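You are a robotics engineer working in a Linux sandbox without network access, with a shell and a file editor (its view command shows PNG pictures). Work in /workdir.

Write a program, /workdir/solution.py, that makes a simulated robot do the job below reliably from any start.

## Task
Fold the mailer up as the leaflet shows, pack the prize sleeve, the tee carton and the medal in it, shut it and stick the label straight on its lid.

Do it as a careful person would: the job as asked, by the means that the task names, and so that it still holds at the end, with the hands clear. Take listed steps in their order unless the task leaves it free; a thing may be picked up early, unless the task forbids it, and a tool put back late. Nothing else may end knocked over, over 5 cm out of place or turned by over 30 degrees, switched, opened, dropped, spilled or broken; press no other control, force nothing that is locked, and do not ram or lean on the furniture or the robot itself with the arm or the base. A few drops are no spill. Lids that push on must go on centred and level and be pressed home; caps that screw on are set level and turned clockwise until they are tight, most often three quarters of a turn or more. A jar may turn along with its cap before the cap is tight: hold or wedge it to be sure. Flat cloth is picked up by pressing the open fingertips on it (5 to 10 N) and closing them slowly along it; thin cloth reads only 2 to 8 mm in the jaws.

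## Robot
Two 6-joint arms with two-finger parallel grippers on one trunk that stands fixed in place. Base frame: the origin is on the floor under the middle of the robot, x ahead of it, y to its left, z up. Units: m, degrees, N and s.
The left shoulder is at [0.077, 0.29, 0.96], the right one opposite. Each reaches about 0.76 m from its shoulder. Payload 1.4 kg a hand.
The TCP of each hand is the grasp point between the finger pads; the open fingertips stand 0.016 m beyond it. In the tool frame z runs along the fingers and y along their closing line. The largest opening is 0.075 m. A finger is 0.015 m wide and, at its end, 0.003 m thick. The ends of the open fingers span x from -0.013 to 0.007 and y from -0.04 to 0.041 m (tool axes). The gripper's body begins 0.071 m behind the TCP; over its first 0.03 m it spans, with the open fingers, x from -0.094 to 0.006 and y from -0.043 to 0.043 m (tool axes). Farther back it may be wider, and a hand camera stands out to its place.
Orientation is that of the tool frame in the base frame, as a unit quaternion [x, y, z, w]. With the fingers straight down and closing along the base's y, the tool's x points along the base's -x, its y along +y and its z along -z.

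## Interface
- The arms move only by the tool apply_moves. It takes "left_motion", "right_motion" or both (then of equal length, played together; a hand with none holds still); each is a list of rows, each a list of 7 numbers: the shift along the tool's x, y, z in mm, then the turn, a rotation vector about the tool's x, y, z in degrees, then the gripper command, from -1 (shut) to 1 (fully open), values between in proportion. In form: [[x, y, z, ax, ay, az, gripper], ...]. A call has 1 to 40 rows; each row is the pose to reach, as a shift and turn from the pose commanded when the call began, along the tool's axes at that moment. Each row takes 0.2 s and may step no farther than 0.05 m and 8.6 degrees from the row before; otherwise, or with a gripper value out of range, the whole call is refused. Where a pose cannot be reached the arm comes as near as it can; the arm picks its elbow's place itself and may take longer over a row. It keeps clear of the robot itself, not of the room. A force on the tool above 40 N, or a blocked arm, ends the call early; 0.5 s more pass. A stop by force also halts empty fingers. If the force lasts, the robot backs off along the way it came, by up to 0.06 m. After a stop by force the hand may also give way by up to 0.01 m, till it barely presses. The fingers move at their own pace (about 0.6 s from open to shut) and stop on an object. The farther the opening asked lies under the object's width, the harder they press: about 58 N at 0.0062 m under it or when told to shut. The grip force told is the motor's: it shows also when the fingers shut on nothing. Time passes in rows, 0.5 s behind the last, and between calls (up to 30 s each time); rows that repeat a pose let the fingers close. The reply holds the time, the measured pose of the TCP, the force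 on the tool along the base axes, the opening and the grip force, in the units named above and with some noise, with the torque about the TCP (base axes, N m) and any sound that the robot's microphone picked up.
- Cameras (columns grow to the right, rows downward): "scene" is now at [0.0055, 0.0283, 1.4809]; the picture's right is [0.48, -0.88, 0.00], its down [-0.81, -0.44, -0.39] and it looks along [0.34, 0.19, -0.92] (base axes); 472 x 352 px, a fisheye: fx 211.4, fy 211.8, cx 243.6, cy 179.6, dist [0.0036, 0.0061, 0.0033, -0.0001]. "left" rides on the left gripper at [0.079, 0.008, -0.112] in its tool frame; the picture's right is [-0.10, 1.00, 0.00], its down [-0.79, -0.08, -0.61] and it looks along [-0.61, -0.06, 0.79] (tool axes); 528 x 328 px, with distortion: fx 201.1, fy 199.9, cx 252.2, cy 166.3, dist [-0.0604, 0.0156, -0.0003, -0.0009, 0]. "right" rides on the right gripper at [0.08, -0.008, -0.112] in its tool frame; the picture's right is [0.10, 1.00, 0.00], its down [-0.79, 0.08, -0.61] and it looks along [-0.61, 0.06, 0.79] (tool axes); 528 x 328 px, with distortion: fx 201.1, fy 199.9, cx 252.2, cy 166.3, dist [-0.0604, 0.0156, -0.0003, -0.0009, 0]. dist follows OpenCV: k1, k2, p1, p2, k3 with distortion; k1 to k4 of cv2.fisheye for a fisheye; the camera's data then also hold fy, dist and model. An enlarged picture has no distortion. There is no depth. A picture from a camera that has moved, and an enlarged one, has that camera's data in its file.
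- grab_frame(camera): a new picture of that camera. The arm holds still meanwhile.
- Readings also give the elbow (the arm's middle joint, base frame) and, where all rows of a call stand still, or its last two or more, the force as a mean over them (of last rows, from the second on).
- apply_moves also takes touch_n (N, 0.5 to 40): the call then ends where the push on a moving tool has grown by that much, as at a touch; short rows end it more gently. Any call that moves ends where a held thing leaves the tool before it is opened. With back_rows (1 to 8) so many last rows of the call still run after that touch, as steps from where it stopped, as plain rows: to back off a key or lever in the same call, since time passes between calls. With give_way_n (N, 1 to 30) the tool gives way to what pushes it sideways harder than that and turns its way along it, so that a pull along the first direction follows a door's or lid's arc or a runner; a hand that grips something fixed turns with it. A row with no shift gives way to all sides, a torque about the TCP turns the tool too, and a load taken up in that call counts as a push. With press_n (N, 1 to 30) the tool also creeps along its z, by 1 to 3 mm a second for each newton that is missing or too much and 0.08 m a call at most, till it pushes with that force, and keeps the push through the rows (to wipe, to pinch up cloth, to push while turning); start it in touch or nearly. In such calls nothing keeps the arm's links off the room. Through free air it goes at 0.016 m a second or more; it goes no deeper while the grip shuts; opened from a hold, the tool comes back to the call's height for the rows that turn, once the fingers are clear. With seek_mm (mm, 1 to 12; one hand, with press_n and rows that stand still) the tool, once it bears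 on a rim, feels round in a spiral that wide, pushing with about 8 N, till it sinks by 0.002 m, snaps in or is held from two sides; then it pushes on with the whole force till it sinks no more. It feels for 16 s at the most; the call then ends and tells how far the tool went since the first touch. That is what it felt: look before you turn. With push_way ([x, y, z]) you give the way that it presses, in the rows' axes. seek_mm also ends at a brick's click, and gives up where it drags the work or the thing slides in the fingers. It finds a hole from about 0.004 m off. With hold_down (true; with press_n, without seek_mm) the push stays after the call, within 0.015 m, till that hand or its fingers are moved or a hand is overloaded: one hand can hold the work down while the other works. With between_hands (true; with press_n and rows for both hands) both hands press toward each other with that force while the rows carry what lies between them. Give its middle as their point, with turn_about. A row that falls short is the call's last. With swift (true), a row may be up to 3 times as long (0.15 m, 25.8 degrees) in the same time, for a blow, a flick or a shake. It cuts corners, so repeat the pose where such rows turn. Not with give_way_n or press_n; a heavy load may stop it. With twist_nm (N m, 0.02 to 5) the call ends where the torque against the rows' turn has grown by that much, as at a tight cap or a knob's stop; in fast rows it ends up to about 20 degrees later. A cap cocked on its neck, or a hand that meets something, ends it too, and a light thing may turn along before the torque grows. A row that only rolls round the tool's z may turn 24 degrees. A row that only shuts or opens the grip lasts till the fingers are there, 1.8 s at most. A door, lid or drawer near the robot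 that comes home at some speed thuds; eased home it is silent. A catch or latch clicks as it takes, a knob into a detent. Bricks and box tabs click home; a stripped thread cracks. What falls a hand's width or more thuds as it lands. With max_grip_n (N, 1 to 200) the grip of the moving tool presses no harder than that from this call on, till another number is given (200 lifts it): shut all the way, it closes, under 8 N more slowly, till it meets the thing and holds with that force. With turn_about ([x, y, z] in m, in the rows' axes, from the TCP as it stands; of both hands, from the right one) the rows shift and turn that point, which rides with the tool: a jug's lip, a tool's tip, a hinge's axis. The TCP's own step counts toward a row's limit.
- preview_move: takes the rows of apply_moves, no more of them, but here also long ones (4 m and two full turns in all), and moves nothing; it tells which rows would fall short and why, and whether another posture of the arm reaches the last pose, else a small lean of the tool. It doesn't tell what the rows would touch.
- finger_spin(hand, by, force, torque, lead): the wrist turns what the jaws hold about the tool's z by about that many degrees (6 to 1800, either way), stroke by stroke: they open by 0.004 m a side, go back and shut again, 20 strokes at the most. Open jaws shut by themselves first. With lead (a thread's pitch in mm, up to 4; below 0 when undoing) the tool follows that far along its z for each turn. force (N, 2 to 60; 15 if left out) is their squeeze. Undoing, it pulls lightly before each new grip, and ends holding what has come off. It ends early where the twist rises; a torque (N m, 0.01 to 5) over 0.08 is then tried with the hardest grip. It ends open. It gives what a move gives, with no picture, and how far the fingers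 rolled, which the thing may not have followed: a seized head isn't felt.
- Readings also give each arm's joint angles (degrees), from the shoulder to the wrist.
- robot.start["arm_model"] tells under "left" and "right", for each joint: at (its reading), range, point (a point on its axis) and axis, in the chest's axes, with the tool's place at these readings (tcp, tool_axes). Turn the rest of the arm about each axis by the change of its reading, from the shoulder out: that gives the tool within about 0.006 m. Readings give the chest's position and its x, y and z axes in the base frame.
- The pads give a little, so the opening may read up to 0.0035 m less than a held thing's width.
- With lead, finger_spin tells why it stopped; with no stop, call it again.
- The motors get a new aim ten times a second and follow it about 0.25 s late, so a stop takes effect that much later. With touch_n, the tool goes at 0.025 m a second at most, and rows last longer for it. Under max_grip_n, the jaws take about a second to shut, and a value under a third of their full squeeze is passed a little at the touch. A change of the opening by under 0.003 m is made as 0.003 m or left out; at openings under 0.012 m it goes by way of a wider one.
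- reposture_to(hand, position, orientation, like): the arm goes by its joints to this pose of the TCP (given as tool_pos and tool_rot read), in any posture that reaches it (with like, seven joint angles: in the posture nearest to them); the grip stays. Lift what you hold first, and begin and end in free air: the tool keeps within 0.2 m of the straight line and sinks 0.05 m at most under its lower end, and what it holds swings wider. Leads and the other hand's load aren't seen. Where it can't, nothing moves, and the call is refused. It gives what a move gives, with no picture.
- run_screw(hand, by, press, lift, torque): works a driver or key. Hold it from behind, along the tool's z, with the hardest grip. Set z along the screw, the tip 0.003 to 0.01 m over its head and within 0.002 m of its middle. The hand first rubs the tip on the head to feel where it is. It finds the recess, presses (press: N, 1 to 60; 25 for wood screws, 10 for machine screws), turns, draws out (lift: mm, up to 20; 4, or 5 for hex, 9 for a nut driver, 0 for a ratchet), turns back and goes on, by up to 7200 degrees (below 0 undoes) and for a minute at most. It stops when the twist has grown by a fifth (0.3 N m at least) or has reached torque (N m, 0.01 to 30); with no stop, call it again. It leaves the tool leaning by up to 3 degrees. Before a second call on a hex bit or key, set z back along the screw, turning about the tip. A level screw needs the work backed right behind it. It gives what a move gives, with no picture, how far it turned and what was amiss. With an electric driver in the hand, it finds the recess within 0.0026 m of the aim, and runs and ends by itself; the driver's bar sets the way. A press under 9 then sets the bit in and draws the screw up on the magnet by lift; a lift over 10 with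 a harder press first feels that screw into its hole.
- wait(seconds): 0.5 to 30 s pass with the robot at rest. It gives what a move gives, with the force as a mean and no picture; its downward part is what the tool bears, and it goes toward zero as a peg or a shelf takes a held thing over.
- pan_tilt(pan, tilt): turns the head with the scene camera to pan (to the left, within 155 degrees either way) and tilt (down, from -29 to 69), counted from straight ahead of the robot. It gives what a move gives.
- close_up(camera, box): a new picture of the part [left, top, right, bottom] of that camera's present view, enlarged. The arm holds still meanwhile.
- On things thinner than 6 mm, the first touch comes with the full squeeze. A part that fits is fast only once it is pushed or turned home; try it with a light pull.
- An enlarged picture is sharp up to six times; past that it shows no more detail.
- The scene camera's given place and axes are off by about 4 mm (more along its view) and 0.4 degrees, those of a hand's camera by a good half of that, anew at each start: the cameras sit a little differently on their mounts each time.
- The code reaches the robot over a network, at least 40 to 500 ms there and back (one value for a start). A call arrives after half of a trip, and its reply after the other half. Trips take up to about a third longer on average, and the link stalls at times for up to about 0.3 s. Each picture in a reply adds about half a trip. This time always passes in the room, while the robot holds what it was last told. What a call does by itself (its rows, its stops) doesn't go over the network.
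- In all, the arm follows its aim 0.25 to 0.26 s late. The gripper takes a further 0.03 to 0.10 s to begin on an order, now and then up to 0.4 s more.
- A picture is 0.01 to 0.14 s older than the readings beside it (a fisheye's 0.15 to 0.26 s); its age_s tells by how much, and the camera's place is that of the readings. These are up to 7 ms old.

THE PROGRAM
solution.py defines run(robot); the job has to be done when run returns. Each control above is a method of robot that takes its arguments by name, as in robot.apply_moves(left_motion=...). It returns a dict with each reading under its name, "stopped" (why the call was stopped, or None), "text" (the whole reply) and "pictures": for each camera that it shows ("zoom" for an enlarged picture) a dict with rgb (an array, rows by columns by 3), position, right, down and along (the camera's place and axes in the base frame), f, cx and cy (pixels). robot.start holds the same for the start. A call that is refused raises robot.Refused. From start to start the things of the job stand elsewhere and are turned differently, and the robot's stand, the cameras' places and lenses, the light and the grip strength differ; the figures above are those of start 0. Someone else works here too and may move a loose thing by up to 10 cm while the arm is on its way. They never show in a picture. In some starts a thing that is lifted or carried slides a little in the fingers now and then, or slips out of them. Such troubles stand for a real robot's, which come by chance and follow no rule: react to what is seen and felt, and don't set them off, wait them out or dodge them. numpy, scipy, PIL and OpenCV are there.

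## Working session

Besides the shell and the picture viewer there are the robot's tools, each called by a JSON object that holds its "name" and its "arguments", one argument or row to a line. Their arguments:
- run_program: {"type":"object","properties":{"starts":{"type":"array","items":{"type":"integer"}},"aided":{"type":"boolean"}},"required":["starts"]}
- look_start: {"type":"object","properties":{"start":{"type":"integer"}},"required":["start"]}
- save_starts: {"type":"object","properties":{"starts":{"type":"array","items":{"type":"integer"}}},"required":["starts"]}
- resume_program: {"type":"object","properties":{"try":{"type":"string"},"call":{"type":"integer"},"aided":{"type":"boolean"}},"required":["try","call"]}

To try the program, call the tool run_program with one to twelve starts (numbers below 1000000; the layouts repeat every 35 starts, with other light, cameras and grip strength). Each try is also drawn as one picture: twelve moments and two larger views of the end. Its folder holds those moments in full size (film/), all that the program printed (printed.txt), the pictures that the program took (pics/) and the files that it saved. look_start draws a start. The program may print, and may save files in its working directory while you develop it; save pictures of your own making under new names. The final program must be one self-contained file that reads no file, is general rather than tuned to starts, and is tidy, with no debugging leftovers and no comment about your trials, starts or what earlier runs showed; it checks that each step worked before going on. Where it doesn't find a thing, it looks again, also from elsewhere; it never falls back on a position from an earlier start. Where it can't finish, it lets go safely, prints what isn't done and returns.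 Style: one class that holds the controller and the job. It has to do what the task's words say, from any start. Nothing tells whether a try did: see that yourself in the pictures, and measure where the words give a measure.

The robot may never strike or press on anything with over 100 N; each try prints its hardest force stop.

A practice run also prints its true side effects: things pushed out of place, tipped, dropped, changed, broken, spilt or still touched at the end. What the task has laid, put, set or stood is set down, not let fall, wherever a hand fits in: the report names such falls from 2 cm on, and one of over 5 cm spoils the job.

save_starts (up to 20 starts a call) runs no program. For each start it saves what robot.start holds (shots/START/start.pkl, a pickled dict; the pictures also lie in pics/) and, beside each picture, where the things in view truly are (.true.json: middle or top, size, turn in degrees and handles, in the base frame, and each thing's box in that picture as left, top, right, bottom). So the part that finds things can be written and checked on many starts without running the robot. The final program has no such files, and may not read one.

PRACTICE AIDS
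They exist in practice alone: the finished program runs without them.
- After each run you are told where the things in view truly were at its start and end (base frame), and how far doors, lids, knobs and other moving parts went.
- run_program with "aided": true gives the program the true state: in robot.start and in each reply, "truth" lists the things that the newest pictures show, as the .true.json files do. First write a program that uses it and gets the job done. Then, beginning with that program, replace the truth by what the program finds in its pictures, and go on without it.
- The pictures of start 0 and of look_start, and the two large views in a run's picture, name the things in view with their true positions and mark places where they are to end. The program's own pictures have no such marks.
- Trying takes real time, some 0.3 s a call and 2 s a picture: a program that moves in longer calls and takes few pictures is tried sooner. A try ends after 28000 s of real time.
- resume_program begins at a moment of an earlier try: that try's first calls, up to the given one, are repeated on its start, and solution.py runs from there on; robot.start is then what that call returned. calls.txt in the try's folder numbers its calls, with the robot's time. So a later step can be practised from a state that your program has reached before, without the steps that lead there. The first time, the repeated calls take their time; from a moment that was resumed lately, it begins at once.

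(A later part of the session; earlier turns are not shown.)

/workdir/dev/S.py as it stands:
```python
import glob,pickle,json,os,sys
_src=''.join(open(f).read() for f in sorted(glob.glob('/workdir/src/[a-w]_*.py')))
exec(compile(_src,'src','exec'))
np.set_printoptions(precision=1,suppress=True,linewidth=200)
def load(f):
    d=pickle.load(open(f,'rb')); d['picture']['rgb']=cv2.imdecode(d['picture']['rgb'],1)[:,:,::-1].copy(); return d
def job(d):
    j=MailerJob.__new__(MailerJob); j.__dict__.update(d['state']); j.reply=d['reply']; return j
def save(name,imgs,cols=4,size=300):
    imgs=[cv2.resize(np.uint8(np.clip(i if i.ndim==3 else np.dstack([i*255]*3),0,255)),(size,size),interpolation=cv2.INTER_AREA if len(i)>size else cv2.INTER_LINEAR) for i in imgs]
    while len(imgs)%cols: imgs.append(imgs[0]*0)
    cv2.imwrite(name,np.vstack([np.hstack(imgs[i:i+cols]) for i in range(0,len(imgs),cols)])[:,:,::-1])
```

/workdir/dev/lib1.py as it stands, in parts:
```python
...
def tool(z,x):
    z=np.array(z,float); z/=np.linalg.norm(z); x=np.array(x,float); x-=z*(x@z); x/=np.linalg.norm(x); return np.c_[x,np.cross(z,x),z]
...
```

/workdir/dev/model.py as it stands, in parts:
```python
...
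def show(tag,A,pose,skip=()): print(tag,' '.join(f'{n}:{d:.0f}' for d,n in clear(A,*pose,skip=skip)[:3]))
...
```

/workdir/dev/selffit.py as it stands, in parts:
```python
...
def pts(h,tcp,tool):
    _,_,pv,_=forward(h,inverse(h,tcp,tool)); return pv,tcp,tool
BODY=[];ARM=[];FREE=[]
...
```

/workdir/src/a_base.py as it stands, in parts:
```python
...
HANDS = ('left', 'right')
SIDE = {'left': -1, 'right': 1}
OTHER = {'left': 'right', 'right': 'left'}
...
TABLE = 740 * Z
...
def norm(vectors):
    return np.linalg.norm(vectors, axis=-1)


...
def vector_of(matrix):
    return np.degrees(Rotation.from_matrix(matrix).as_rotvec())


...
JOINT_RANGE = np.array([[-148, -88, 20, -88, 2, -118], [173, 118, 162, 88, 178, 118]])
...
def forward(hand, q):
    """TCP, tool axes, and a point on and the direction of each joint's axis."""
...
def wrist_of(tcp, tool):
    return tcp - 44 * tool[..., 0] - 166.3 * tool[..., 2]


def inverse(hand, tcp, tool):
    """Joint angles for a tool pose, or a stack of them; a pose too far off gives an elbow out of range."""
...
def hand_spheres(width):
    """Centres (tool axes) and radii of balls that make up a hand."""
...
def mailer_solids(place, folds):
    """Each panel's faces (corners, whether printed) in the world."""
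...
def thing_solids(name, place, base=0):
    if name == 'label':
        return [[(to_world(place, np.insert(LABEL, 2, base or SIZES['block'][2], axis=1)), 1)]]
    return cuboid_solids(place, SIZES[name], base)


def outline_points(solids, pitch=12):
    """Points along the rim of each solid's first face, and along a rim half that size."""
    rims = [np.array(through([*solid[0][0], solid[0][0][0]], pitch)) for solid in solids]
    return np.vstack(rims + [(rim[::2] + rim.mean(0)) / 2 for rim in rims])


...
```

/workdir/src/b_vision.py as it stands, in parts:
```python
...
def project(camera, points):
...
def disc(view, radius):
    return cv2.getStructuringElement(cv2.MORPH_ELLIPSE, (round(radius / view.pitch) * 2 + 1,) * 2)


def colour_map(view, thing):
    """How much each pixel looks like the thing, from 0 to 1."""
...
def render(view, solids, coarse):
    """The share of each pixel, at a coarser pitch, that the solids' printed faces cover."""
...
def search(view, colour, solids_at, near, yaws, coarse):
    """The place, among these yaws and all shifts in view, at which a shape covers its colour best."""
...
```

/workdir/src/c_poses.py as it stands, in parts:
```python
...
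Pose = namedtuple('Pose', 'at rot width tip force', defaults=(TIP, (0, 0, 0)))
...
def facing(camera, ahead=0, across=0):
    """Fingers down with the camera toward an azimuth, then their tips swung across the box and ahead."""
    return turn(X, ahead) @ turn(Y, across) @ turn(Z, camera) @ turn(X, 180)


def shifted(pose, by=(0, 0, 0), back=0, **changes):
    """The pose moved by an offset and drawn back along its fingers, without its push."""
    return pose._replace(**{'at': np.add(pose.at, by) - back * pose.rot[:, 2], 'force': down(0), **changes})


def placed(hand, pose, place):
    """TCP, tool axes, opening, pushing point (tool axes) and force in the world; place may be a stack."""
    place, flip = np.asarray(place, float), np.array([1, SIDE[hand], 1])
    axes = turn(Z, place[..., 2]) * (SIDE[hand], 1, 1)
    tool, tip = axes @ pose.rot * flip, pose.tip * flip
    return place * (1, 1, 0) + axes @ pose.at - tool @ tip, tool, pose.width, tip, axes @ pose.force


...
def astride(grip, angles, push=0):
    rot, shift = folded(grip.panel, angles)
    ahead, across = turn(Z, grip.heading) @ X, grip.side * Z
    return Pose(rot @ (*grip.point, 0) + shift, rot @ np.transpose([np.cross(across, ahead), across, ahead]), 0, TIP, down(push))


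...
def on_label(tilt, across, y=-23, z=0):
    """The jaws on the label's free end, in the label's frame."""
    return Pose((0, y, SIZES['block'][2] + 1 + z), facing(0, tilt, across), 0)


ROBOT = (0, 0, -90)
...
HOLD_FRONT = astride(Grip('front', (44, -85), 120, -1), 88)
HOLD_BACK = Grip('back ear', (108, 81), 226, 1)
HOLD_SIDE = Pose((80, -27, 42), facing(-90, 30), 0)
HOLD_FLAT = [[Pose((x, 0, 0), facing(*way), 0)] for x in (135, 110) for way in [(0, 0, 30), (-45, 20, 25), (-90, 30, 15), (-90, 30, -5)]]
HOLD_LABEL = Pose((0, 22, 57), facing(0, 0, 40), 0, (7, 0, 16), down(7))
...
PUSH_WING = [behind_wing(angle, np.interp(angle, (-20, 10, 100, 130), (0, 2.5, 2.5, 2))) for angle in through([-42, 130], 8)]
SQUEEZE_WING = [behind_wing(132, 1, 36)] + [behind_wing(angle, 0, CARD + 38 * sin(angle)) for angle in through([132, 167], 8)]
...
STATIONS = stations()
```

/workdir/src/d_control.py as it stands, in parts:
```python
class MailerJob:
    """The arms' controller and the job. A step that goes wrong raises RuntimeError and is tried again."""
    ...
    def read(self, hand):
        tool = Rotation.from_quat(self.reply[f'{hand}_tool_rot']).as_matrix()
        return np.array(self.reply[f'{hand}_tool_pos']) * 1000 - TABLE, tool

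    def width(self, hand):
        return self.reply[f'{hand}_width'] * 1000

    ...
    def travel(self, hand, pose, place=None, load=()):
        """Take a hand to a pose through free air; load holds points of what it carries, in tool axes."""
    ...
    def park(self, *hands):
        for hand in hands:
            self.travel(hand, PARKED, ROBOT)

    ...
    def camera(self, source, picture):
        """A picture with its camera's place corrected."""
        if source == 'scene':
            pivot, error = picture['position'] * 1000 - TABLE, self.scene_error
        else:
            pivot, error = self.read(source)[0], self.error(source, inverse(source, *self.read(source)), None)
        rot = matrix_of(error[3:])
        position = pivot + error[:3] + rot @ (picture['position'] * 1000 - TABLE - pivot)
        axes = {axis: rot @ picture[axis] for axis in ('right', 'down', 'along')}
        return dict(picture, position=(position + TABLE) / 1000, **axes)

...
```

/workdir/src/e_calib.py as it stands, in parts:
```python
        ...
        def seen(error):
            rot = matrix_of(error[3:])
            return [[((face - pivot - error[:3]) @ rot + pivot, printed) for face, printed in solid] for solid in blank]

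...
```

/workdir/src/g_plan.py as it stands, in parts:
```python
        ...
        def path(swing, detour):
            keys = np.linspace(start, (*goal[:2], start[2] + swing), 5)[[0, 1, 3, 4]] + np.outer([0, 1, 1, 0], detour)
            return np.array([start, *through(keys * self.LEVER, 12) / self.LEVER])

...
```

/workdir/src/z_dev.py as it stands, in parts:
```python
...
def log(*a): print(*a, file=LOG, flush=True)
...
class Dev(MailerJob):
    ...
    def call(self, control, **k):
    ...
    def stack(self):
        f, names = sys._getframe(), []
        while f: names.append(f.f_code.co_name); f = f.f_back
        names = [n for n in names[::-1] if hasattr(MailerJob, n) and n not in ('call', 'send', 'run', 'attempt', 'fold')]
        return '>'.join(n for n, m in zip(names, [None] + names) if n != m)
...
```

```bash
cd /workdir && cat > dev/selffit2.py <<'EOF'
import sys; sys.path.insert(0,'/workdir/dev')
from selffit import *
C,Rr=hand_spheres(0)
def balls(pv,tcp,tool):
    arm=np.array([*np.linspace(pv[2],pv[3],6)]); return np.vstack([C@tool.T+tcp,arm])
RR=np.r_[Rr,[40]*6]
S=np.array([balls(*b[1:]) for b in BODY])
def sd(S,x):
    q=np.stack([S[...,0]-x[0],abs(S[...,1])-x[1],S[...,2]-x[2]],-1); return norm(np.maximum(q,0))+np.minimum(q.max(-1),0)
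s=least_squares(lambda x:(sd(S,x)-RR).min(1)-x[3],[156,330,100,5],loss='soft_l1',f_scale=3); g=sd(S,s.x)-RR-s.x[3]
print(s.x,np.percentile(g.min(1),[0,1,5,25,50,75,95,99,100]))
for k in np.unique(g.argmin(1)): m=g.argmin(1)==k; print(k,C[k] if k<len(C) else 'arm',RR[k],m.sum(),np.percentile(g.min(1)[m],[5,50,95]))
near=S[np.arange(len(S)),g.argmin(1)]
for lo in range(0,420,60):
    m=(abs(near[:,1])>=lo)&(abs(near[:,1])<lo+60)
    if m.any(): print('y',lo,m.sum(),np.percentile(g.min(1)[m],[5,50,95]))
for lo in range(-20,260,30):
    m=(near[:,2]>=lo)&(near[:,2]<lo+30)
    if m.any(): print('z',lo,m.sum(),np.percentile(g.min(1)[m],[5,50,95]),np.percentile(near[m,0],[5,50,95]))
for i in np.argsort(-g.min(1))[:10]: print(BODY[i][0],g.min(1)[i].round(),BODY[i][1][2],BODY[i][1][3],BODY[i][1][4],BODY[i][2])
def gap(a):
    A,B=balls(*a['left']),balls(*a['right']); d=norm(A[:,None]-B)-RR[:,None]-RR; return d.min(),*np.unravel_index(d.argmin(),d.shape)
G=np.array([gap(a) for a in ARM]); print('arm',np.percentile(G[:,0],[0,5,25,50,75,95,100])); print(G[np.argsort(-G[:,0])][:25].T)
print('free',np.sort([gap(a)[0] for a in FREE])[:20])
EOF
python3 dev/selffit2.py
```

```text
[ 274.9  676.1  227.1 -122.4] [-36.5 -11.5  -8.7  -3.4  -0.5   5.1  13.1  43.3  86.9]
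0 [ 3.5 -3.5 11. ] 7.0 13 [ 6.6 13.7 75.3]
1 [-13.   -3.5  11. ] 7.0 2 [7.1 7.4 7.7]
2 [ 2.5 -4.5 -4. ] 9.0 4 [ 5.2  8.  11.1]
4 [  0.5  -6.5 -24. ] 13.0 8 [5.  8.6 9.8]
6 [ -2.  -9. -48.] 18.0 13 [ 2.6  6.5 11.6]
7 [-48.8  -9.  -48. ] 18.0 3 [ 9.  15.9 18.5]
8 [ 3.5  3.5 11. ] 7.0 8 [ 8.4 21.3 70.5]
9 [-13.    3.5  11. ] 7.0 1 [2.6 2.6 2.6]
10 [ 2.5  4.5 -4. ] 9.0 7 [ 6.   7.4 63.7]
12 [  0.5   6.5 -24. ] 13.0 12 [ 4.2  7.5 10.6]
13 [-34.5   6.5 -24. ] 13.0 1 [8.9 8.9 8.9]
14 [ -2.   9. -48.] 18.0 14 [2.8 5.6 9.6]
15 [-48.8   9.  -48. ] 18.0 2 [10.2 12.8 15.4]
16 [-74. -22. -90.] 26.0 19 [-7.5  3.9 12.7]
17 [-74.  22. -90.] 26.0 21 [-4.8  6.  11.7]
18 [-44. -22. -90.] 26.0 2 [11.4 15.  18.5]
19 [-44.  22. -90.] 26.0 3 [ 2.2  6.4 10.7]
20 [-14. -22. -90.] 26.0 8 [-6.6  1.2  4.2]
21 [-14.  22. -90.] 26.0 12 [-2.5  0.1  8.6]
22 [ -44.    0. -130.] 40.0 17 [-6.4  1.   4. ]
23 [ -44.    0. -166.] 40.0 10 [-6.2 -0.9  3.3]
24 [ -44.    0. -200.] 40.0 3 [-5.3 -1.9  0.4]
27 [  84.    0. -118.] 30.0 287 [-9.6 -2.4  5.2]
33 arm 40.0 3 [13.5 16.7 16.8]
y 0 217 [-7.7 -0.  11.7]
y 60 153 [-8.5 -0.5 15.3]
y 120 78 [-10.4  -1.9  12.1]
y 180 20 [-9.3 -1.7 53.9]
y 240 4 [-5.6 -2.5  7. ]
y 300 1 [5.1 5.1 5.1]
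z 10 4 [-34.9 -16.3   7. ] [147.5 166.2 189.4]
z 40 18 [-8.9 -1.3  5.5] [173.6 181.2 188. ]
z 70 99 [-9.5 -1.3  6.4] [172.1 180.9 188.5]
z 100 189 [-9.   1.5 11.2] [154.6 175.3 186.8]
z 130 157 [-4.4 -1.2 16.8] [ 79.3 157.4 194.7]
z 160 4 [22.2 62.9 77.2] [147.3 161.8 179.1]
z 190 2 [80.7 83.6 86.6] [195.6 216.7 237.7]
right 87.0 [  29.1 -377.5  462.9] [ 114.2 -164.3  358.4] [ 119.2 -151.5  285.6] [ 246.2 -232.5  202.5]
right 80.0 [ 51.5 -92.6 405.7] [ 41.4 154.8 357.6] [ 41.6 149.2 283.8] [185.5 104.8 200.6]
left 78.0 [ 59.1 294.4 483.6] [ 27.6  90.6 338.4] [ 20.5  44.1 281.3] [161.8  -7.8 198.1]
left 74.0 [ 56.8 277.3 484. ] [ 26.8  67.6 347. ] [ 19.7  17.9 292.7] [146.6 -44.5 194.8]
right 52.0 [  35.4 -131.2  436.9] [  3.7  85.7 312.1] [ -3.2 132.9 255.6] [137.9 185.7 172.4]
left 40.0 [ 50.1 232.5 479.6] [ 25.1  62.7 294.7] [ 17.3  10.1 243.2] [150.3 -60.5 160.1]
right 34.0 [  36.7 -137.   440.9] [  5.1  84.5 324.4] [  7.7  66.3 252.7] [141.7  21.1 154.8]
left 33.0 [ 51.2 221.5 477.3] [ 28.8  21.8 324.9] [ 30.2  34.6 252.1] [165.1  77.2 154.2]
right 29.0 [  47.7 -176.3  462.5] [ 27.6  26.1 313.3] [ 21.9  83.4 266.9] [106.1 178.8 151.2]
left 27.0 [ 62.6 315.5 481.6] [ 30.2 121.9 323.2] [ 21.6  70.9 270.2] [104.2 -19.6 149.5]
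arm [-29.5 -22.7   4.1  21.   43.5  62.1  89.9]
[[89.9 79.7 67.4 66.1 56.2 55.7 54.6 53.  49.2 48.5 47.4 46.6 46.3 45.3 45.1 44.4 43.9 43.5 42.1 38.2 37.8 37.1 34.  33.9 33.2]
 [28.   9.  16.  23.  16.   0.   1.  27.  23.  24.   4.  16.  33.  27.  20.  16.  16.  27.  33.  16.  11.  18.   1.  33.  24. ]
 [24.  17.  23.  24.  11.  23.  22.  27.  21.  24.  16.  21.  24.  16.  17.  19.  33.  23.  24.   9.  21.  21.  17.  33.  17. ]]
free [-75.5 -65.8 -65.2 -64.  -56.6 -54.7 -54.1 -54.1 -52.5 -51.6 -49.5 -48.6 -48.2 -47.7 -47.6 -44.5 -42.9 -42.1 -40.9 -38.1]
```

```bash
cd /workdir && cat > src/x2.py <<'EOF'
def run(robot):
    j = MailerJob(robot); rng = np.random.default_rng(int(abs(j.read('left')[0][0]) * 100)); j.call('pan_tilt', pan=0, tilt=60); j.park(*sorted(HANDS, key=lambda hand: SIDE[hand] * j.read(hand)[0][1]))
    POSES = [p for _, needs in STATIONS.values() for _, options in needs for poses in options for p in poses] + [on_label(60, 0), HOLD_LABEL] * 6
    HOLD = [p[0] for p in HOLD_FLAT[:4]] + [HOLD_FRONT, HOLD_FRONT, astride(HOLD_BACK, (85, 82)), HOLD_SIDE, HOLD_LABEL]
    out, t0 = [], time.time()
    def rows(h, tcps, tool, w):
        p, R = j.sent[h]; return [np.r_[(t - p) @ R, vector_of(R.T @ tool), w].tolist() for t in tcps]
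    for k in range(18):
        g = HANDS[k // 9]; h = OTHER[g]; place = rng.uniform((350, -50, -110), (450, 50, -70))
        j.travel(h, Pose((330, 330, 230), facing(-70, 30), 75 * (k % 2)), ROBOT); j.travel(g, shifted(HOLD[k % 9], 170 * Z), place); n = 0
        for _ in range(300):
            d = rng.normal(size=3) * 0.7 + (0, -SIDE[h], 0); d /= norm(d)
            tcp, tool = placed(h, POSES[rng.integers(len(POSES))], place + (0, 0, rng.uniform(-25, 25)))[:2]
            tcp = j.read(g)[0] + j.read(g)[1] @ rng.uniform((-60, -30, -130), (60, 30, 0)) - tool @ rng.uniform((-60, -30, -130), (60, 30, 0))
            path = tcp + np.outer(np.linspace(260, 60, 21), d)
            q = inverse(h, path, np.broadcast_to(tool, (21, 3, 3)))
            if np.minimum(q - JOINT_RANGE[0], JOINT_RANGE[1] - q).min() < 2: continue
            try: r = robot.preview_move(**{h + '_motion': rows(h, path, tool, j.width(h) // 38 * 2 - 1)})
            except robot.Refused as e: log(e); continue
            out.append((h, path, tool, j.width(h), j.read(g), r['text'])); n += 1
            if n >= 28: break
    pickle.dump(out, open('prev.pkl', 'wb')); print(len(out), time.time() - t0)
EOF
dev/mk2 x2.py
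```

```text
(no output)
```

{"name": "run_program", "arguments": {
  "starts": [12],
  "aided": true
}}

```text
start 12: the program ran to its end; ended at 170 s after 543 calls; force stops 0; side effects: none; picture: runs/072_start12/film.png
truly, at the start (base frame, m): mailer middle [0.384, 0.056, 0.741], turned -91.0 degrees; prize sleeve middle [0.609, 0.286, 0.761], turned -170.0 degrees; mailer inside top [0.388, 0.056, 0.743], turned -91.0 degrees; tee carton middle [0.455, 0.383, 0.749], turned 111.0 degrees; medal middle [0.355, -0.209, 0.749], turned -172.0 degrees; label middle [0.602, -0.17, 0.804], turned -97.0 degrees; mailer right front ear middle [0.307, -0.044, 0.741], turned to -0.0 degrees (shut 90.0, open 0.0); mailer right outer wall middle [0.383, -0.056, 0.741], turned to -0.0 degrees (shut 90.0, open 0.0); mailer right wall top middle [0.383, -0.088, 0.741], turned to -0.0 degrees (shut 90.0, open 0.0); mailer front wall middle [0.307, 0.057, 0.741], turned to 0.0 degrees (shut 90.0, open 0.0); mailer right inner wall middle [0.382, -0.119, 0.741], turned to -0.0 degrees (shut 90.0, open 0.0); mailer right back ear middle [0.459, -0.046, 0.741], turned to 0.0 degrees (shut 90.0, open 0.0); mailer left front ear middle [0.309, 0.158, 0.741], turned to -0.0 degrees (shut 90.0, open 0.0); mailer back wall middle [0.462, 0.055, 0.741], turned to -0.0 degrees (shut 90.0, open 0.0); mailer left outer wall middle [0.385, 0.168, 0.741], turned to -0.0 degrees (shut 90.0, open 0.0); mailer right lid wing middle [0.537, -0.038, 0.741], turned to 0.0 degrees (shut 90.0, open 0.0)
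truly, at the end (base frame, m): mailer middle [0.384, 0.056, 0.741], turned -91.0 degrees; prize sleeve middle [0.609, 0.286, 0.761], turned -170.0 degrees; mailer inside top [0.388, 0.056, 0.743], turned -91.0 degrees; tee carton middle [0.455, 0.383, 0.749], turned 111.0 degrees; medal middle [0.355, -0.209, 0.749], turned -172.0 degrees; label middle [0.602, -0.17, 0.804], turned -97.0 degrees; mailer right outer wall middle [0.383, -0.056, 0.741], turned to -0.0 degrees (shut 90.0, open 0.0); mailer right back ear middle [0.459, -0.046, 0.741], turned to 0.0 degrees (shut 90.0, open 0.0); mailer right wall top middle [0.383, -0.088, 0.741], turned to -0.0 degrees (shut 90.0, open 0.0); mailer back wall middle [0.462, 0.055, 0.741], turned to -0.0 degrees (shut 90.0, open 0.0); mailer left inner wall middle [0.386, 0.231, 0.741], turned to -0.0 degrees (shut 90.0, open 0.0); mailer right inner wall middle [0.382, -0.119, 0.741], turned to -0.0 degrees (shut 90.0, open 0.0); mailer right front ear middle [0.307, -0.044, 0.741], turned to -0.0 degrees (shut 90.0, open 0.0); mailer right lid wing middle [0.537, -0.038, 0.741], turned to 0.0 degrees (shut 90.0, open 0.0); mailer front wall middle [0.307, 0.057, 0.741], turned to 0.0 degrees (shut 90.0, open 0.0); mailer left wall top middle [0.386, 0.2, 0.741], turned to -0.0 degrees (shut 90.0, open 0.0)
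truly, parts that move: mailer right front ear turns from 90 (shut) to 0 (open) degrees: -0 at the start, -0 to -0 on the way, -0 at the end; mailer right outer wall turns from 90 (shut) to 0 (open) degrees: -0 at the start, -0 to -0 on the way, -0 at the end; mailer right wall top turns from 90 (shut) to 0 (open) degrees: -0 at the start, -0 to -0 on the way, -0 at the end; mailer front wall turns from 90 (shut) to 0 (open) degrees: 0 at the start, 0 to 0 on the way, 0 at the end; mailer right inner wall turns from 90 (shut) to 0 (open) degrees: -0 at the start, -0 to -0 on the way, -0 at the end; mailer right back ear turns from 90 (shut) to 0 (open) degrees: 0 at the start, 0 to 0 on the way, 0 at the end; mailer left front ear turns from 90 (shut) to 0 (open) degrees: -0 at the start, -0 to -0 on the way, -0 at the end; mailer back wall turns from 90 (shut) to 0 (open) degrees: -0 at the start, -0 to -0 on the way, -0 at the end
504 380.98628664016724
```

```bash
cd /workdir && cp runs/072_start12/prev.pkl data/prev_arm.pkl && cat > dev/selffit3.py <<'EOF'
import sys; sys.path.insert(0,'/workdir/dev')
from selffit import *
Q=pickle.load(open('/workdir/data/prev_arm.pkl','rb')); A=[]
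for h,path,tool,w,other,t in Q:
    m=re.search(r"\(row (\d+): the arm would meet the other arm; short by ([\d.]+) m and ([\d.]+)",t)
    if m and int(m[1])>1:
        i=int(m[1])-1; d=path[i]-path[i-1]; A.append((pts(h,path[i]-d*min(float(m[2])*100,1),tool),pts(OTHER[h],*other),w))
def balls(pv,tcp,tool,w):
    C,Rr=hand_spheres(w); return np.vstack([C@tool.T+tcp,np.linspace(pv[2],pv[3],6)]),np.r_[Rr,[40]*6]
G=[]
for a,b,w in A:
    (P1,R1),(P2,R2)=balls(*a,w),balls(*b,0); d=norm(P1[:,None]-P2)-R1[:,None]-R2; G.append((d.min(),*np.unravel_index(d.argmin(),d.shape),w))
G=np.array(G); print(len(G),np.percentile(G[:,0],[0,1,5,25,50,75,95,99,100]))
for w in (0,1): print(w,np.percentile(G[(G[:,3]>30)==w,0],[5,50,95]),np.percentile(G[((G[:,3]>30)==w)&(G[:,1]<16),0],[5,50,95]))
C=hand_spheres(0)[0]
for k in range(34):
    m=(G[:,1]==k)|(G[:,2]==k)
    if m.sum()>3: print(k,C[k] if k<len(C) else 'arm',m.sum(),np.percentile(G[m,0],[5,50,95]))
EOF
python3 dev/selffit3.py
```

```text
315 [-46.3 -39.7 -35.2 -21.   -1.6  14.7  41.1  50.9  78. ]
0 [-34.8  -1.5  39.3] [-32.1  -7.2  27.9]
1 [-35.9  -1.6  41.8] [-31.7  -1.6  34.8]
0 [ 3.5 -3.5 11. ] 6 [-7.6  9.6 19.4]
1 [-13.   -3.5  11. ] 16 [-10.4  19.1  48.7]
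3 [-22.5  -4.5  -4. ] 12 [-22.5  -3.7  36.1]
4 [  0.5  -6.5 -24. ] 5 [-28.7 -22.1  -3.5]
5 [-34.5  -6.5 -24. ] 22 [-31.8  -6.5  40.9]
6 [ -2.  -9. -48.] 13 [-28.4 -15.8  42.8]
7 [-48.8  -9.  -48. ] 34 [-37.  -19.2  38.1]
9 [-13.    3.5  11. ] 14 [-10.5   1.5  28.3]
11 [-22.5   4.5  -4. ] 4 [ 3.7 10.7 25.3]
12 [  0.5   6.5 -24. ] 7 [-28.7  12.7  34.9]
13 [-34.5   6.5 -24. ] 14 [-19.3   0.4  32.2]
14 [ -2.   9. -48.] 15 [-22.    1.2  12.4]
15 [-48.8   9.  -48. ] 31 [-35.7 -15.   33.4]
16 [-74. -22. -90.] 92 [-36.   -5.9  32.4]
17 [-74.  22. -90.] 95 [-36.   -0.5  39.3]
18 [-44. -22. -90.] 21 [-36.3 -13.1  38.2]
19 [-44.  22. -90.] 33 [-33.1  -8.9  32.9]
20 [-14. -22. -90.] 51 [-31.5  -0.6  50.3]
21 [-14.  22. -90.] 24 [-35.9  -7.5  41.3]
22 [ -44.    0. -130.] 15 [-41.4   6.7  46.5]
23 [ -44.    0. -166.] 25 [-3.  18.1 48.6]
24 [ -44.    0. -200.] 24 [-14.4   9.9  44.5]
27 [  84.    0. -118.] 26 [-44.  -13.1  38.4]
32 arm 6 [-8.2  5.1 25.8]
33 arm 5 [ 2.9 12.  29.9]
```

```bash
cd /workdir && cat >> dev/selffit3.py <<'EOF'
T1=np.array([a[0][1] for a in A]);R1=np.array([a[0][2] for a in A]);T2=np.array([a[1][1] for a in A]);R2=np.array([a[1][2] for a in A])
F1=np.array([np.linspace(a[0][0][2],a[0][0][3],6) for a in A]);F2=np.array([np.linspace(a[1][0][2],a[1][0][3],6) for a in A])
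def gaps(x):
    s=x[1:].reshape(-1,3); c=np.insert(s[:,:2],1,0,axis=1); r=np.r_[s[:,2],[x[0]]*6]
    a=np.concatenate([T1[:,None]+c@R1.swapaxes(1,2),F1],1); b=np.concatenate([T2[:,None]+c@R2.swapaxes(1,2),F2],1)
    return (norm(a[:,:,None]-b[:,None])-r[:,None]-r).min((1,2))
for n in (2,3,5):
    best=[]
    for k in range(12):
        r=np.random.default_rng(k); x0=np.r_[45,r.uniform((-70,-190,25),(70,0,50),(n,3)).ravel()]
        s=least_squares(gaps,x0,loss='soft_l1',f_scale=3,max_nfev=60); best.append((s.cost,s.x))
    c,x=min(best,key=lambda b:b[0]); print(n,round(c),x,np.percentile(gaps(x),[0,1,5,25,50,75,95,99,100]))
key=[tuple(a[1][1].round()) for a in A]
for k in dict.fromkeys(key): m=np.array([q==k for q in key]); print(np.array(k),m.sum(),np.percentile(G[m,0],[0,25,50,75,100]))
EOF
python3 dev/selffit3.py | tail -22; python3 -c "
import pickle
Q=pickle.load(open('/workdir/data/prev_arm.pkl','rb'))
for q in Q[:8]: print(q[-1][:250])"
```

```text
33 arm 5 [ 2.9 12.  29.9]
2 9509 [  75.4  -44.1  -18.3   21.5  -44.9 -160.3   67. ] [-64.1 -47.6 -24.   -8.5  -0.1   8.8  30.2  45.4  51.2]
3 9062 [  73.8   24.6   10.3   18.2  -47.3 -163.9   67.2  -53.8  -26.7   15.2] [-60.8 -40.7 -20.8  -7.2  -0.1   9.2  30.1  44.8  55.6]
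5 8670 [  73.2   61.5   15.9   25.   -48.8 -166.3   67.   -55.   -27.6   17.2   42.6  -84.5   27.   -37.  -124.6    6.2] [-59.6 -40.3 -22.8  -8.   -0.2   9.1  29.4  43.3  51.3]
[373. 190. 190.] 15 [-31.7 -27.6 -22.1  -6.7  39.2]
[398. 145. 190.] 21 [-36.1 -23.9   2.3  11.5  51. ]
[376. 178. 189.] 10 [-32.6 -25.  -10.9  12.1  50.3]
[311. 128. 188.] 18 [-31.2  -3.7   4.2  29.2  78. ]
[346.  50. 228.] 22 [-37.8 -22.4  -6.2  13.3  41.7]
[377.  46. 229.] 17 [-38.7 -19.7  -5.7   5.3  36.9]
[416. 124. 226.] 18 [-32.  -12.2  18.4  32.1  50.3]
[401.  89. 234.] 16 [-46.3  -0.3  15.8  29.5  42.3]
[395. -36. 254.] 14 [-37.8 -28.6 -19.9   3.   12.4]
[ 409. -136.  191.] 17 [-39.7 -20.1   7.2  27.2  48.3]
[ 383. -130.  190.] 19 [-25.4 -14.   -3.5   8.1  56.6]
[ 320. -181.  190.] 14 [-28.7  -9.4   0.4   7.5  36.1]
[ 406. -118.  192.] 22 [-37.   -5.9   6.3  15.6  41.8]
[391. -60. 228.] 18 [-36.3 -26.  -17.7  -4.3   8. ]
[390.   6. 230.] 17 [-38.7 -29.   -0.5  16.2  33.7]
[ 398. -126.  225.] 18 [-34.8 -19.9  -2.1  14.1  38. ]
[353. -49. 234.] 20 [-39.4  -0.1   6.6  20.7  45.9]
[417. -13. 254.] 19 [-44.3 -30.5 -20.6   1.   49.8]
every row is in reach
every row is in reach
right hand would fall short: row 12, 13, 14, 15, 16, 17, 18, 19, 20, 21 (row 12: the arm would meet the other arm; short by 0.009 m and 0.0 degrees; no clear posture reaches the last pose from here; it does with the tool turned by [7.0, -29.0, 0.0] d
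right hand would fall short: row 15, 16, 17, 18, 19, 20, 21 (row 15: the arm would meet the other arm; short by 0.009 m and 0.0 degrees; no clear posture reaches the last pose from here; it does with the tool turned by [14.0, -24.0, -12.0] degrees ab
right hand would fall short: row 12, 13, 14, 15, 16, 17, 18, 19, 20, 21 (row 12: the arm would meet the other arm; short by 0.006 m and 0.0 degrees; no clear posture reaches the last pose from here)
every row is in reach
right hand would fall short: row 18, 19, 20, 21 (row 18: the arm would meet the other arm; short by 0.012 m and 0.0 degrees; no clear posture reaches the last pose from here; it does with the tool turned by [15.0, 1.0, 0.0] degrees about the base axe
every row is in reach
```

```bash
cd /workdir && cat > dev/selffit4.py <<'EOF'
import sys,io,contextlib; sys.path.insert(0,'/workdir/dev')
src=open('/workdir/dev/selffit3.py').read()
with contextlib.redirect_stdout(io.StringIO()): exec(src[:src.index('def gaps')])
def ball(T,R,F):
    C,Rr=hand_spheres(0); return np.concatenate([T[:,None]+C@R.swapaxes(1,2),F],1),np.r_[Rr,[40]*6]
(a,r),(b,_)=ball(T1,R1,F1),ball(T2,R2,F2); D=norm(a[:,:,None]-b[:,None])-r[:,None]-r
grp={'fing':range(16),'body':range(16,22),'cam':range(25,28),'wrist':range(22,25),'fore':range(28,34)}
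M=np.array([[D[:,list(g)][:,:,list(k)].min((1,2)) for k in grp.values()] for g in grp.values()])
print('lower percentiles by group pair (moving rows)')
for i,n in enumerate(grp): print(n,*[np.percentile(M[i,k],[0,2,5,10]).round().astype(int) for k in range(5)])
def seg(T,R,F): return np.concatenate([np.linspace(wrist_of(T,R),T,18).swapaxes(0,1),np.linspace(F[:,0],F[:,-1],26).swapaxes(0,1),np.linspace(F[:,-1],wrist_of(T,R),8).swapaxes(0,1)],1)
E=norm(seg(T1,R1,F1)[:,:,None]-seg(T2,R2,F2)[:,None]); g2={'hand':range(18),'wrist':range(44,52),'fore':range(18,44)}
for n,g in g2.items(): print(n,*[np.percentile(E[:,list(g)][:,:,list(k)].min((1,2)),[0,2,5,10,25,50,90]).round().astype(int) for k in g2.values()])
EOF
python3 dev/selffit4.py
```

```text
lower percentiles by group pair (moving rows)
fing [-27 -22 -19 -13] [-37 -29 -20 -11] [-25  -1  11  25] [-23  -8   5  12] [-3 39 55 72]
body [-39 -31 -24 -17] [-39 -36 -29 -24] [-43 -19  11  31] [-34 -16 -10  -4] [10 19 27 41]
cam [-27   0  15  42] [-44   2  22  34] [-11  24  48  70] [-12  35  52  65] [ 61  97 106 115]
wrist [-14  -2   3  10] [-32 -19 -15  -6] [-46  12  35  56] [-10  16  19  22] [24 45 51 60]
fore [ 2 35 48 70] [ 2 19 29 47] [ 30  70  86 107] [14 39 52 61] [ 7 65 77 82]
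hand [  6  13  22  38  64  90 129] [ 55  84  98 109 123 136 201] [ 52 117 132 140 153 180 258]
wrist [ 71  84  95 108 119 131 168] [ 89 118 124 128 135 145 196] [ 86 134 140 146 157 176 237]
fore [ 78 103 124 136 156 172 227] [ 89 130 138 145 159 176 224] [ 86 144 157 162 175 190 245]
```

```bash
cd /workdir && cat >> dev/selffit4.py <<'EOF'
print()
def parts(T,R,F): return np.concatenate([F[:,2:],np.linspace(F[:,-1],wrist_of(T,R),3).swapaxes(0,1)[:,1:],(wrist_of(T,R)+25*R[...,2])[:,None]],1)
A1,A2=parts(T1,R1,F1),parts(T2,R2,F2)
def gaps(x,full=False):
    ra=x[:7]; s=x[7:].reshape(-1,3); c=np.insert(s[:,:2],1,0,axis=1); rh=s[:,2]
    h1,h2=T1[:,None]+c@R1.swapaxes(1,2),T2[:,None]+c@R2.swapaxes(1,2)
    f=lambda a,r,b,q:(norm(a[:,:,None]-b[:,None])-r[:,None]-q).min((1,2))
    g=np.array([f(A1,ra,A2,ra),f(A1,ra,h2,rh),f(h1,rh,A2,ra)]); return g if full else g.min(0)
for n in (2,4,6):
    best=[]
    for k in range(10):
        r=np.random.default_rng(k); x0=np.r_[r.uniform(55,70,7),r.uniform((-70,-140,25),(70,0,50),(n,3)).ravel()]
        s=least_squares(gaps,x0,loss='soft_l1',f_scale=3,max_nfev=60); best.append((s.cost,s.x))
    c,x=min(best,key=lambda b:b[0]); print(n,round(c),x,np.percentile(gaps(x),[0,1,5,25,50,75,95,99,100]),np.bincount(gaps(x,1).argmin(0)))
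EOF
python3 dev/selffit4.py | tail -3
```

```text
2 7273 [  23.7   25.7   14.8   54.7   69.5   67.3   44.6  -12.5  -59.7   55.7 -244.8  -66.6   -1.2] [-46.1 -43.7 -25.2  -6.5   0.3   7.   21.6  37.9  49.7] [126 113  76]
4 7975 [  70.8   21.    16.7   16.3   69.7   67.6   44.3   54.9 -116.8  -18.3   -2.1 -130.9   25.1   20.9  -61.1   52.   -20.   -57.7   51.1] [-46.4 -43.1 -22.7  -7.   -0.1   8.2  24.4  39.9  49.3] [137 112  66]
6 7346 [  69.1 -404.3   52.1 -857.1   69.4   67.4   42.9 -207.4  -50.   -21.    15.   -65.2   52.8   93.5   16.7  -70.5   33.9  -18.   -52.5  -17.4  -62.4   52.5   32.2 -173.9  -70.9] [-45.9 -41.  -22.1  -6.6   0.1   7.7  23.4  37.9  49.7] [129 116  70]
```

```bash
cd /workdir && cat > dev/pairs.py <<'EOF'
import sys; sys.path.insert(0,'/workdir/dev')
from S import *
def guard(hand,tcp,tool):
    pv=forward(hand,inverse(hand,tcp,tool))[2]; w=pv[4]
    return np.array([pv[3]*.7+pv[2]*.3,pv[3],(pv[3]+w)/2,w,tcp+tool@(-12,0,-60)]),np.array([45,55,70,68,56])
def gap(h,p,g,q,place):
    (a,r),(b,s)=guard(h,*placed(h,p,place)[:2]),guard(g,*placed(g,q,place)[:2]); d=norm(a[:,None]-b)-r[:,None]-s; d[-1,-1]=999; return d.min()
def touch(h,p,g,q,place):
    (c,r),(e,s)=hand_spheres(p.width),hand_spheres(q.width); (t,R),(u,S)=placed(h,p,place)[:2],placed(g,q,place)[:2]
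    return (norm((c@R.T+t)[:,None]-(e@S.T+u))-r[:,None]-s).min()
if __name__=='__main__':
  for n,place in {'front':(420,60,-50),'ear':(405,60,-50),'left ears':(435,100,-84),'right ears':(405,40,-78),'left side':(405,40,-84),'right side':(405,40,-84)}.items():
    (h,(work,)),(g,opts)=STATIONS[n][1]; print(n)
    for o in opts:
        for q in o: print('  ',np.array([gap(h,p,g,q,place) for p in work]).round().astype(int),'up',round(min(gap(h,shifted(p,60*Z,20),g,q,place) for p in work)),'touch',round(min(touch(h,p,g,q,place) for p in work)))
  place=(405,40,-84)
  print('wing',min(gap('left',p,'right',HOLD_SIDE,place) for p in PUSH_WING+SQUEEZE_WING))
EOF
python3 dev/pairs.py; grep -n "def front" -A14 dev/lib2.py | tail -32 | cut -c1-260
```

```text
front
   [103  92 118 138 139 120 123  67  48  90] up 56 touch 13
   [ 89  92  97 119 120 104 106  58  51  99] up 51 touch 12
   [ 81  96  77 106 108  93  95  45  57 102] up 45 touch 31
   [ 20  38  33  66  68  51  54 -15   5  65] up -11 touch -4
   [ 82  68 104 126 126 106 109  51  23  72] up 32 touch -11
   [ 65  68  79 102 103  86  88  36  28  80] up 30 touch -9
   [57 73 60 88 90 75 77 22 36 84] up 25 touch 7
   [ -4  16  20  53  56  38  40 -36 -14  52] up -33 touch -25
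ear
   [161  56 262 277 275 249 250  99 223 196] up 61 touch 81
   [168  72 267 282 280 255 256 123 233 201] up 76 touch 89
   [175  85 271 285 283 259 260 137 239 205] up 90 touch 98
   [120  43 216 232 231 208 208 100 193 152] up 53 touch 71
   [137  33 238 254 252 227 228  80 202 172] up 39 touch 62
   [146  54 244 259 257 233 234 108 212 178] up 58 touch 65
   [152  67 248 263 261 237 238 121 219 182] up 73 touch 80
   [100  29 194 211 210 188 188  87 175 131] up 41 touch 50
left ears
   [243 195  21 188 159  94] up 22 touch 36
   [245 192  23 180 157  91] up 28 touch 38
   [247 192  26 177 157  90] up 36 touch 32
   [192 134 -32 117  95  28] up -21 touch -2
   [219 171  -3 164 134  69] up 0 touch 18
   [222 168  -2 156 132  66] up 7 touch 19
   [224 168   2 152 132  66] up 15 touch 9
   [170 111 -53  92  71   5] up -38 touch -20
right ears
   [243 195  23 188 160  94] up 23 touch 36
   [245 192  23 180 157  91] up 30 touch 38
   [247 192  26 177 157  90] up 37 touch 32
   [192 134 -32 117  95  28] up -22 touch -2
   [219 171  -1 165 136  71] up 1 touch 18
   [222 168  -2 156 132  66] up 9 touch 19
   [224 168   2 152 132  66] up 16 touch 9
   [170 111 -53  92  71   5] up -40 touch -20
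left side
   [134  36 246 268 266 240 244 161  78  11 174 239 213 173 134 115  32  -7] up -10 touch 2
   [137  37 244 263 262 235 239 158  83  20 171 235 209 170 130 111  30  -8] up -2 touch 39
right side
   [134  37 246 268 266 240 244 161  79  13 174 239 213 173 134 115  32  -6] up -8 touch 2
   [137  38 244 263 262 235 239 158  83  20 171 235 209 170 130 111  30  -8] up -2 touch 39
wing 95.74912880786351
```

```bash
cd /workdir && cat > dev/t_app.py <<'EOF'
import sys; sys.path.insert(0,'/workdir/dev')
from S import *
def stub(j,d):
    j.scene=d['picture']; j.call=lambda c,**k:{'pictures':{'zoom':d['picture'],d['source']:d['picture']}}
if __name__=='__main__':
  I=[]
  for f in sorted(glob.glob(sys.argv[1])):
    d=load(f)
    if 'approach' not in d['stack']: continue
    j=job(d); stub(j,d)
    view = j.view('scene', outline_points(mailer_solids(j.box, j.folds)), 45, 2)
    colour, shape = colour_map(view, 'mailer') * view.seen, render(view, mailer_solids(j.box, j.folds), 1) * view.seen
    e=cv2.erode(np.uint8(abs(colour - shape) > 0.5), disc(view, 7)); print(f[-24:],d['stack'][-40:],e.sum(),(e*(colour>shape)).sum())
    if e.sum()>200 and len(I)<8: I+=[view.rgb*(.5+.5*view.seen[...,None]),np.dstack([shape,colour,e])*255]
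  save('/tmp/a.png',I)
EOF
python3 dev/t_app.py 'runs/070_start[17]*/p_*.pkl'
```

```text
s/070_start12/p_0083.pkl fold_front>stage>push>approach>view 73 0
s/070_start12/p_0090.pkl fold_front>stage>push>approach>view 0 0
s/070_start12/p_0096.pkl fold_front>hold_flat>approach>view 0 0
s/070_start12/p_0099.pkl fold_front>lift>pinch>approach>view 1 0
s/070_start12/p_0110.pkl fold_front>lift>approach>view 819 0
ns/070_start7/p_0083.pkl fold_front>stage>push>approach>view 0 0
ns/070_start7/p_0090.pkl fold_front>stage>push>approach>view 0 0
ns/070_start7/p_0096.pkl fold_front>hold_flat>approach>view 0 0
ns/070_start7/p_0099.pkl fold_front>lift>pinch>approach>view 0 0
ns/070_start7/p_0110.pkl fold_front>lift>pinch>approach>view 0 0
ns/070_start7/p_0121.pkl fold_front>lift>approach>view 143 0
ns/070_start7/p_0131.pkl fold_front>hold_flat>approach>view 0 0
ns/070_start7/p_0134.pkl fold_front>lift>approach>view 165 0
ns/070_start7/p_0145.pkl fold_front>stage>push>approach>view 0 0
ns/070_start7/p_0151.pkl fold_front>hold_flat>approach>view 0 0
ns/070_start7/p_0154.pkl fold_front>lift>approach>view 144 0
ns/070_start7/p_0164.pkl fold_front>hold_flat>approach>view 0 0
ns/070_start7/p_0167.pkl fold_front>lift>approach>view 163 0
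```

View /tmp/a.png

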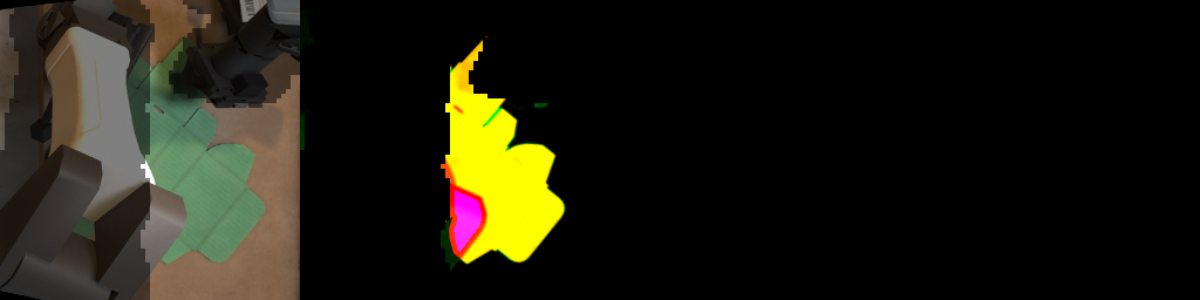

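```bash
cd /workdir && cat > dev/show.py <<'EOF'
# show.py file... : pictures with the believed shapes drawn in
import sys; sys.path.insert(0,'/workdir/dev')
from S import *
def draw(f,extra=None,scale=None):
    d=load(f); j=job(d); cam=j.camera(d['source'],d['picture']); im=d['picture']['rgb']; s=scale or 640/max(im.shape); im=cv2.resize(im,None,fx=s,fy=s,interpolation=cv2.INTER_CUBIC)
    solids=(mailer_solids(j.box,j.folds) if j.box is not None else [])+[x for n,p in j.things.items() for x in thing_solids(n,p)]
    for solid in ([] if os.environ.get('BARE') else extra(j,d) if extra else solids):
        for face,pr in solid:
            if pr and ((face+TABLE)/1000-cam['position']).dot(cam['along']).min()>0.02: cv2.polylines(im,[np.int32(((project(cam,face)+.5)*s-.5)*8)],True,(255,255,0),1,cv2.LINE_AA,3)
    cv2.putText(im,f[-22:-4],(5,15),0,.5,(255,0,0)); return im
def sheet(I,cols=2,name='/tmp/a.png'):
    h=max(i.shape[0] for i in I); w=max(i.shape[1] for i in I); I=[np.pad(i,((0,h-i.shape[0]),(0,w-i.shape[1]),(0,0))) for i in I]; cols=min(cols,len(I))
    while len(I)%cols: I.append(I[0]*0)
    cv2.imwrite(name,np.vstack([np.hstack(I[i:i+cols]) for i in range(0,len(I),cols)])[:,:,::-1])
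if __name__=='__main__': sheet([draw(f) for f in sys.argv[1:]])
EOF
python3 dev/show.py runs/070_start0/p_0073.pkl runs/070_start12/p_0062.pkl
```

```text
(no output)
```

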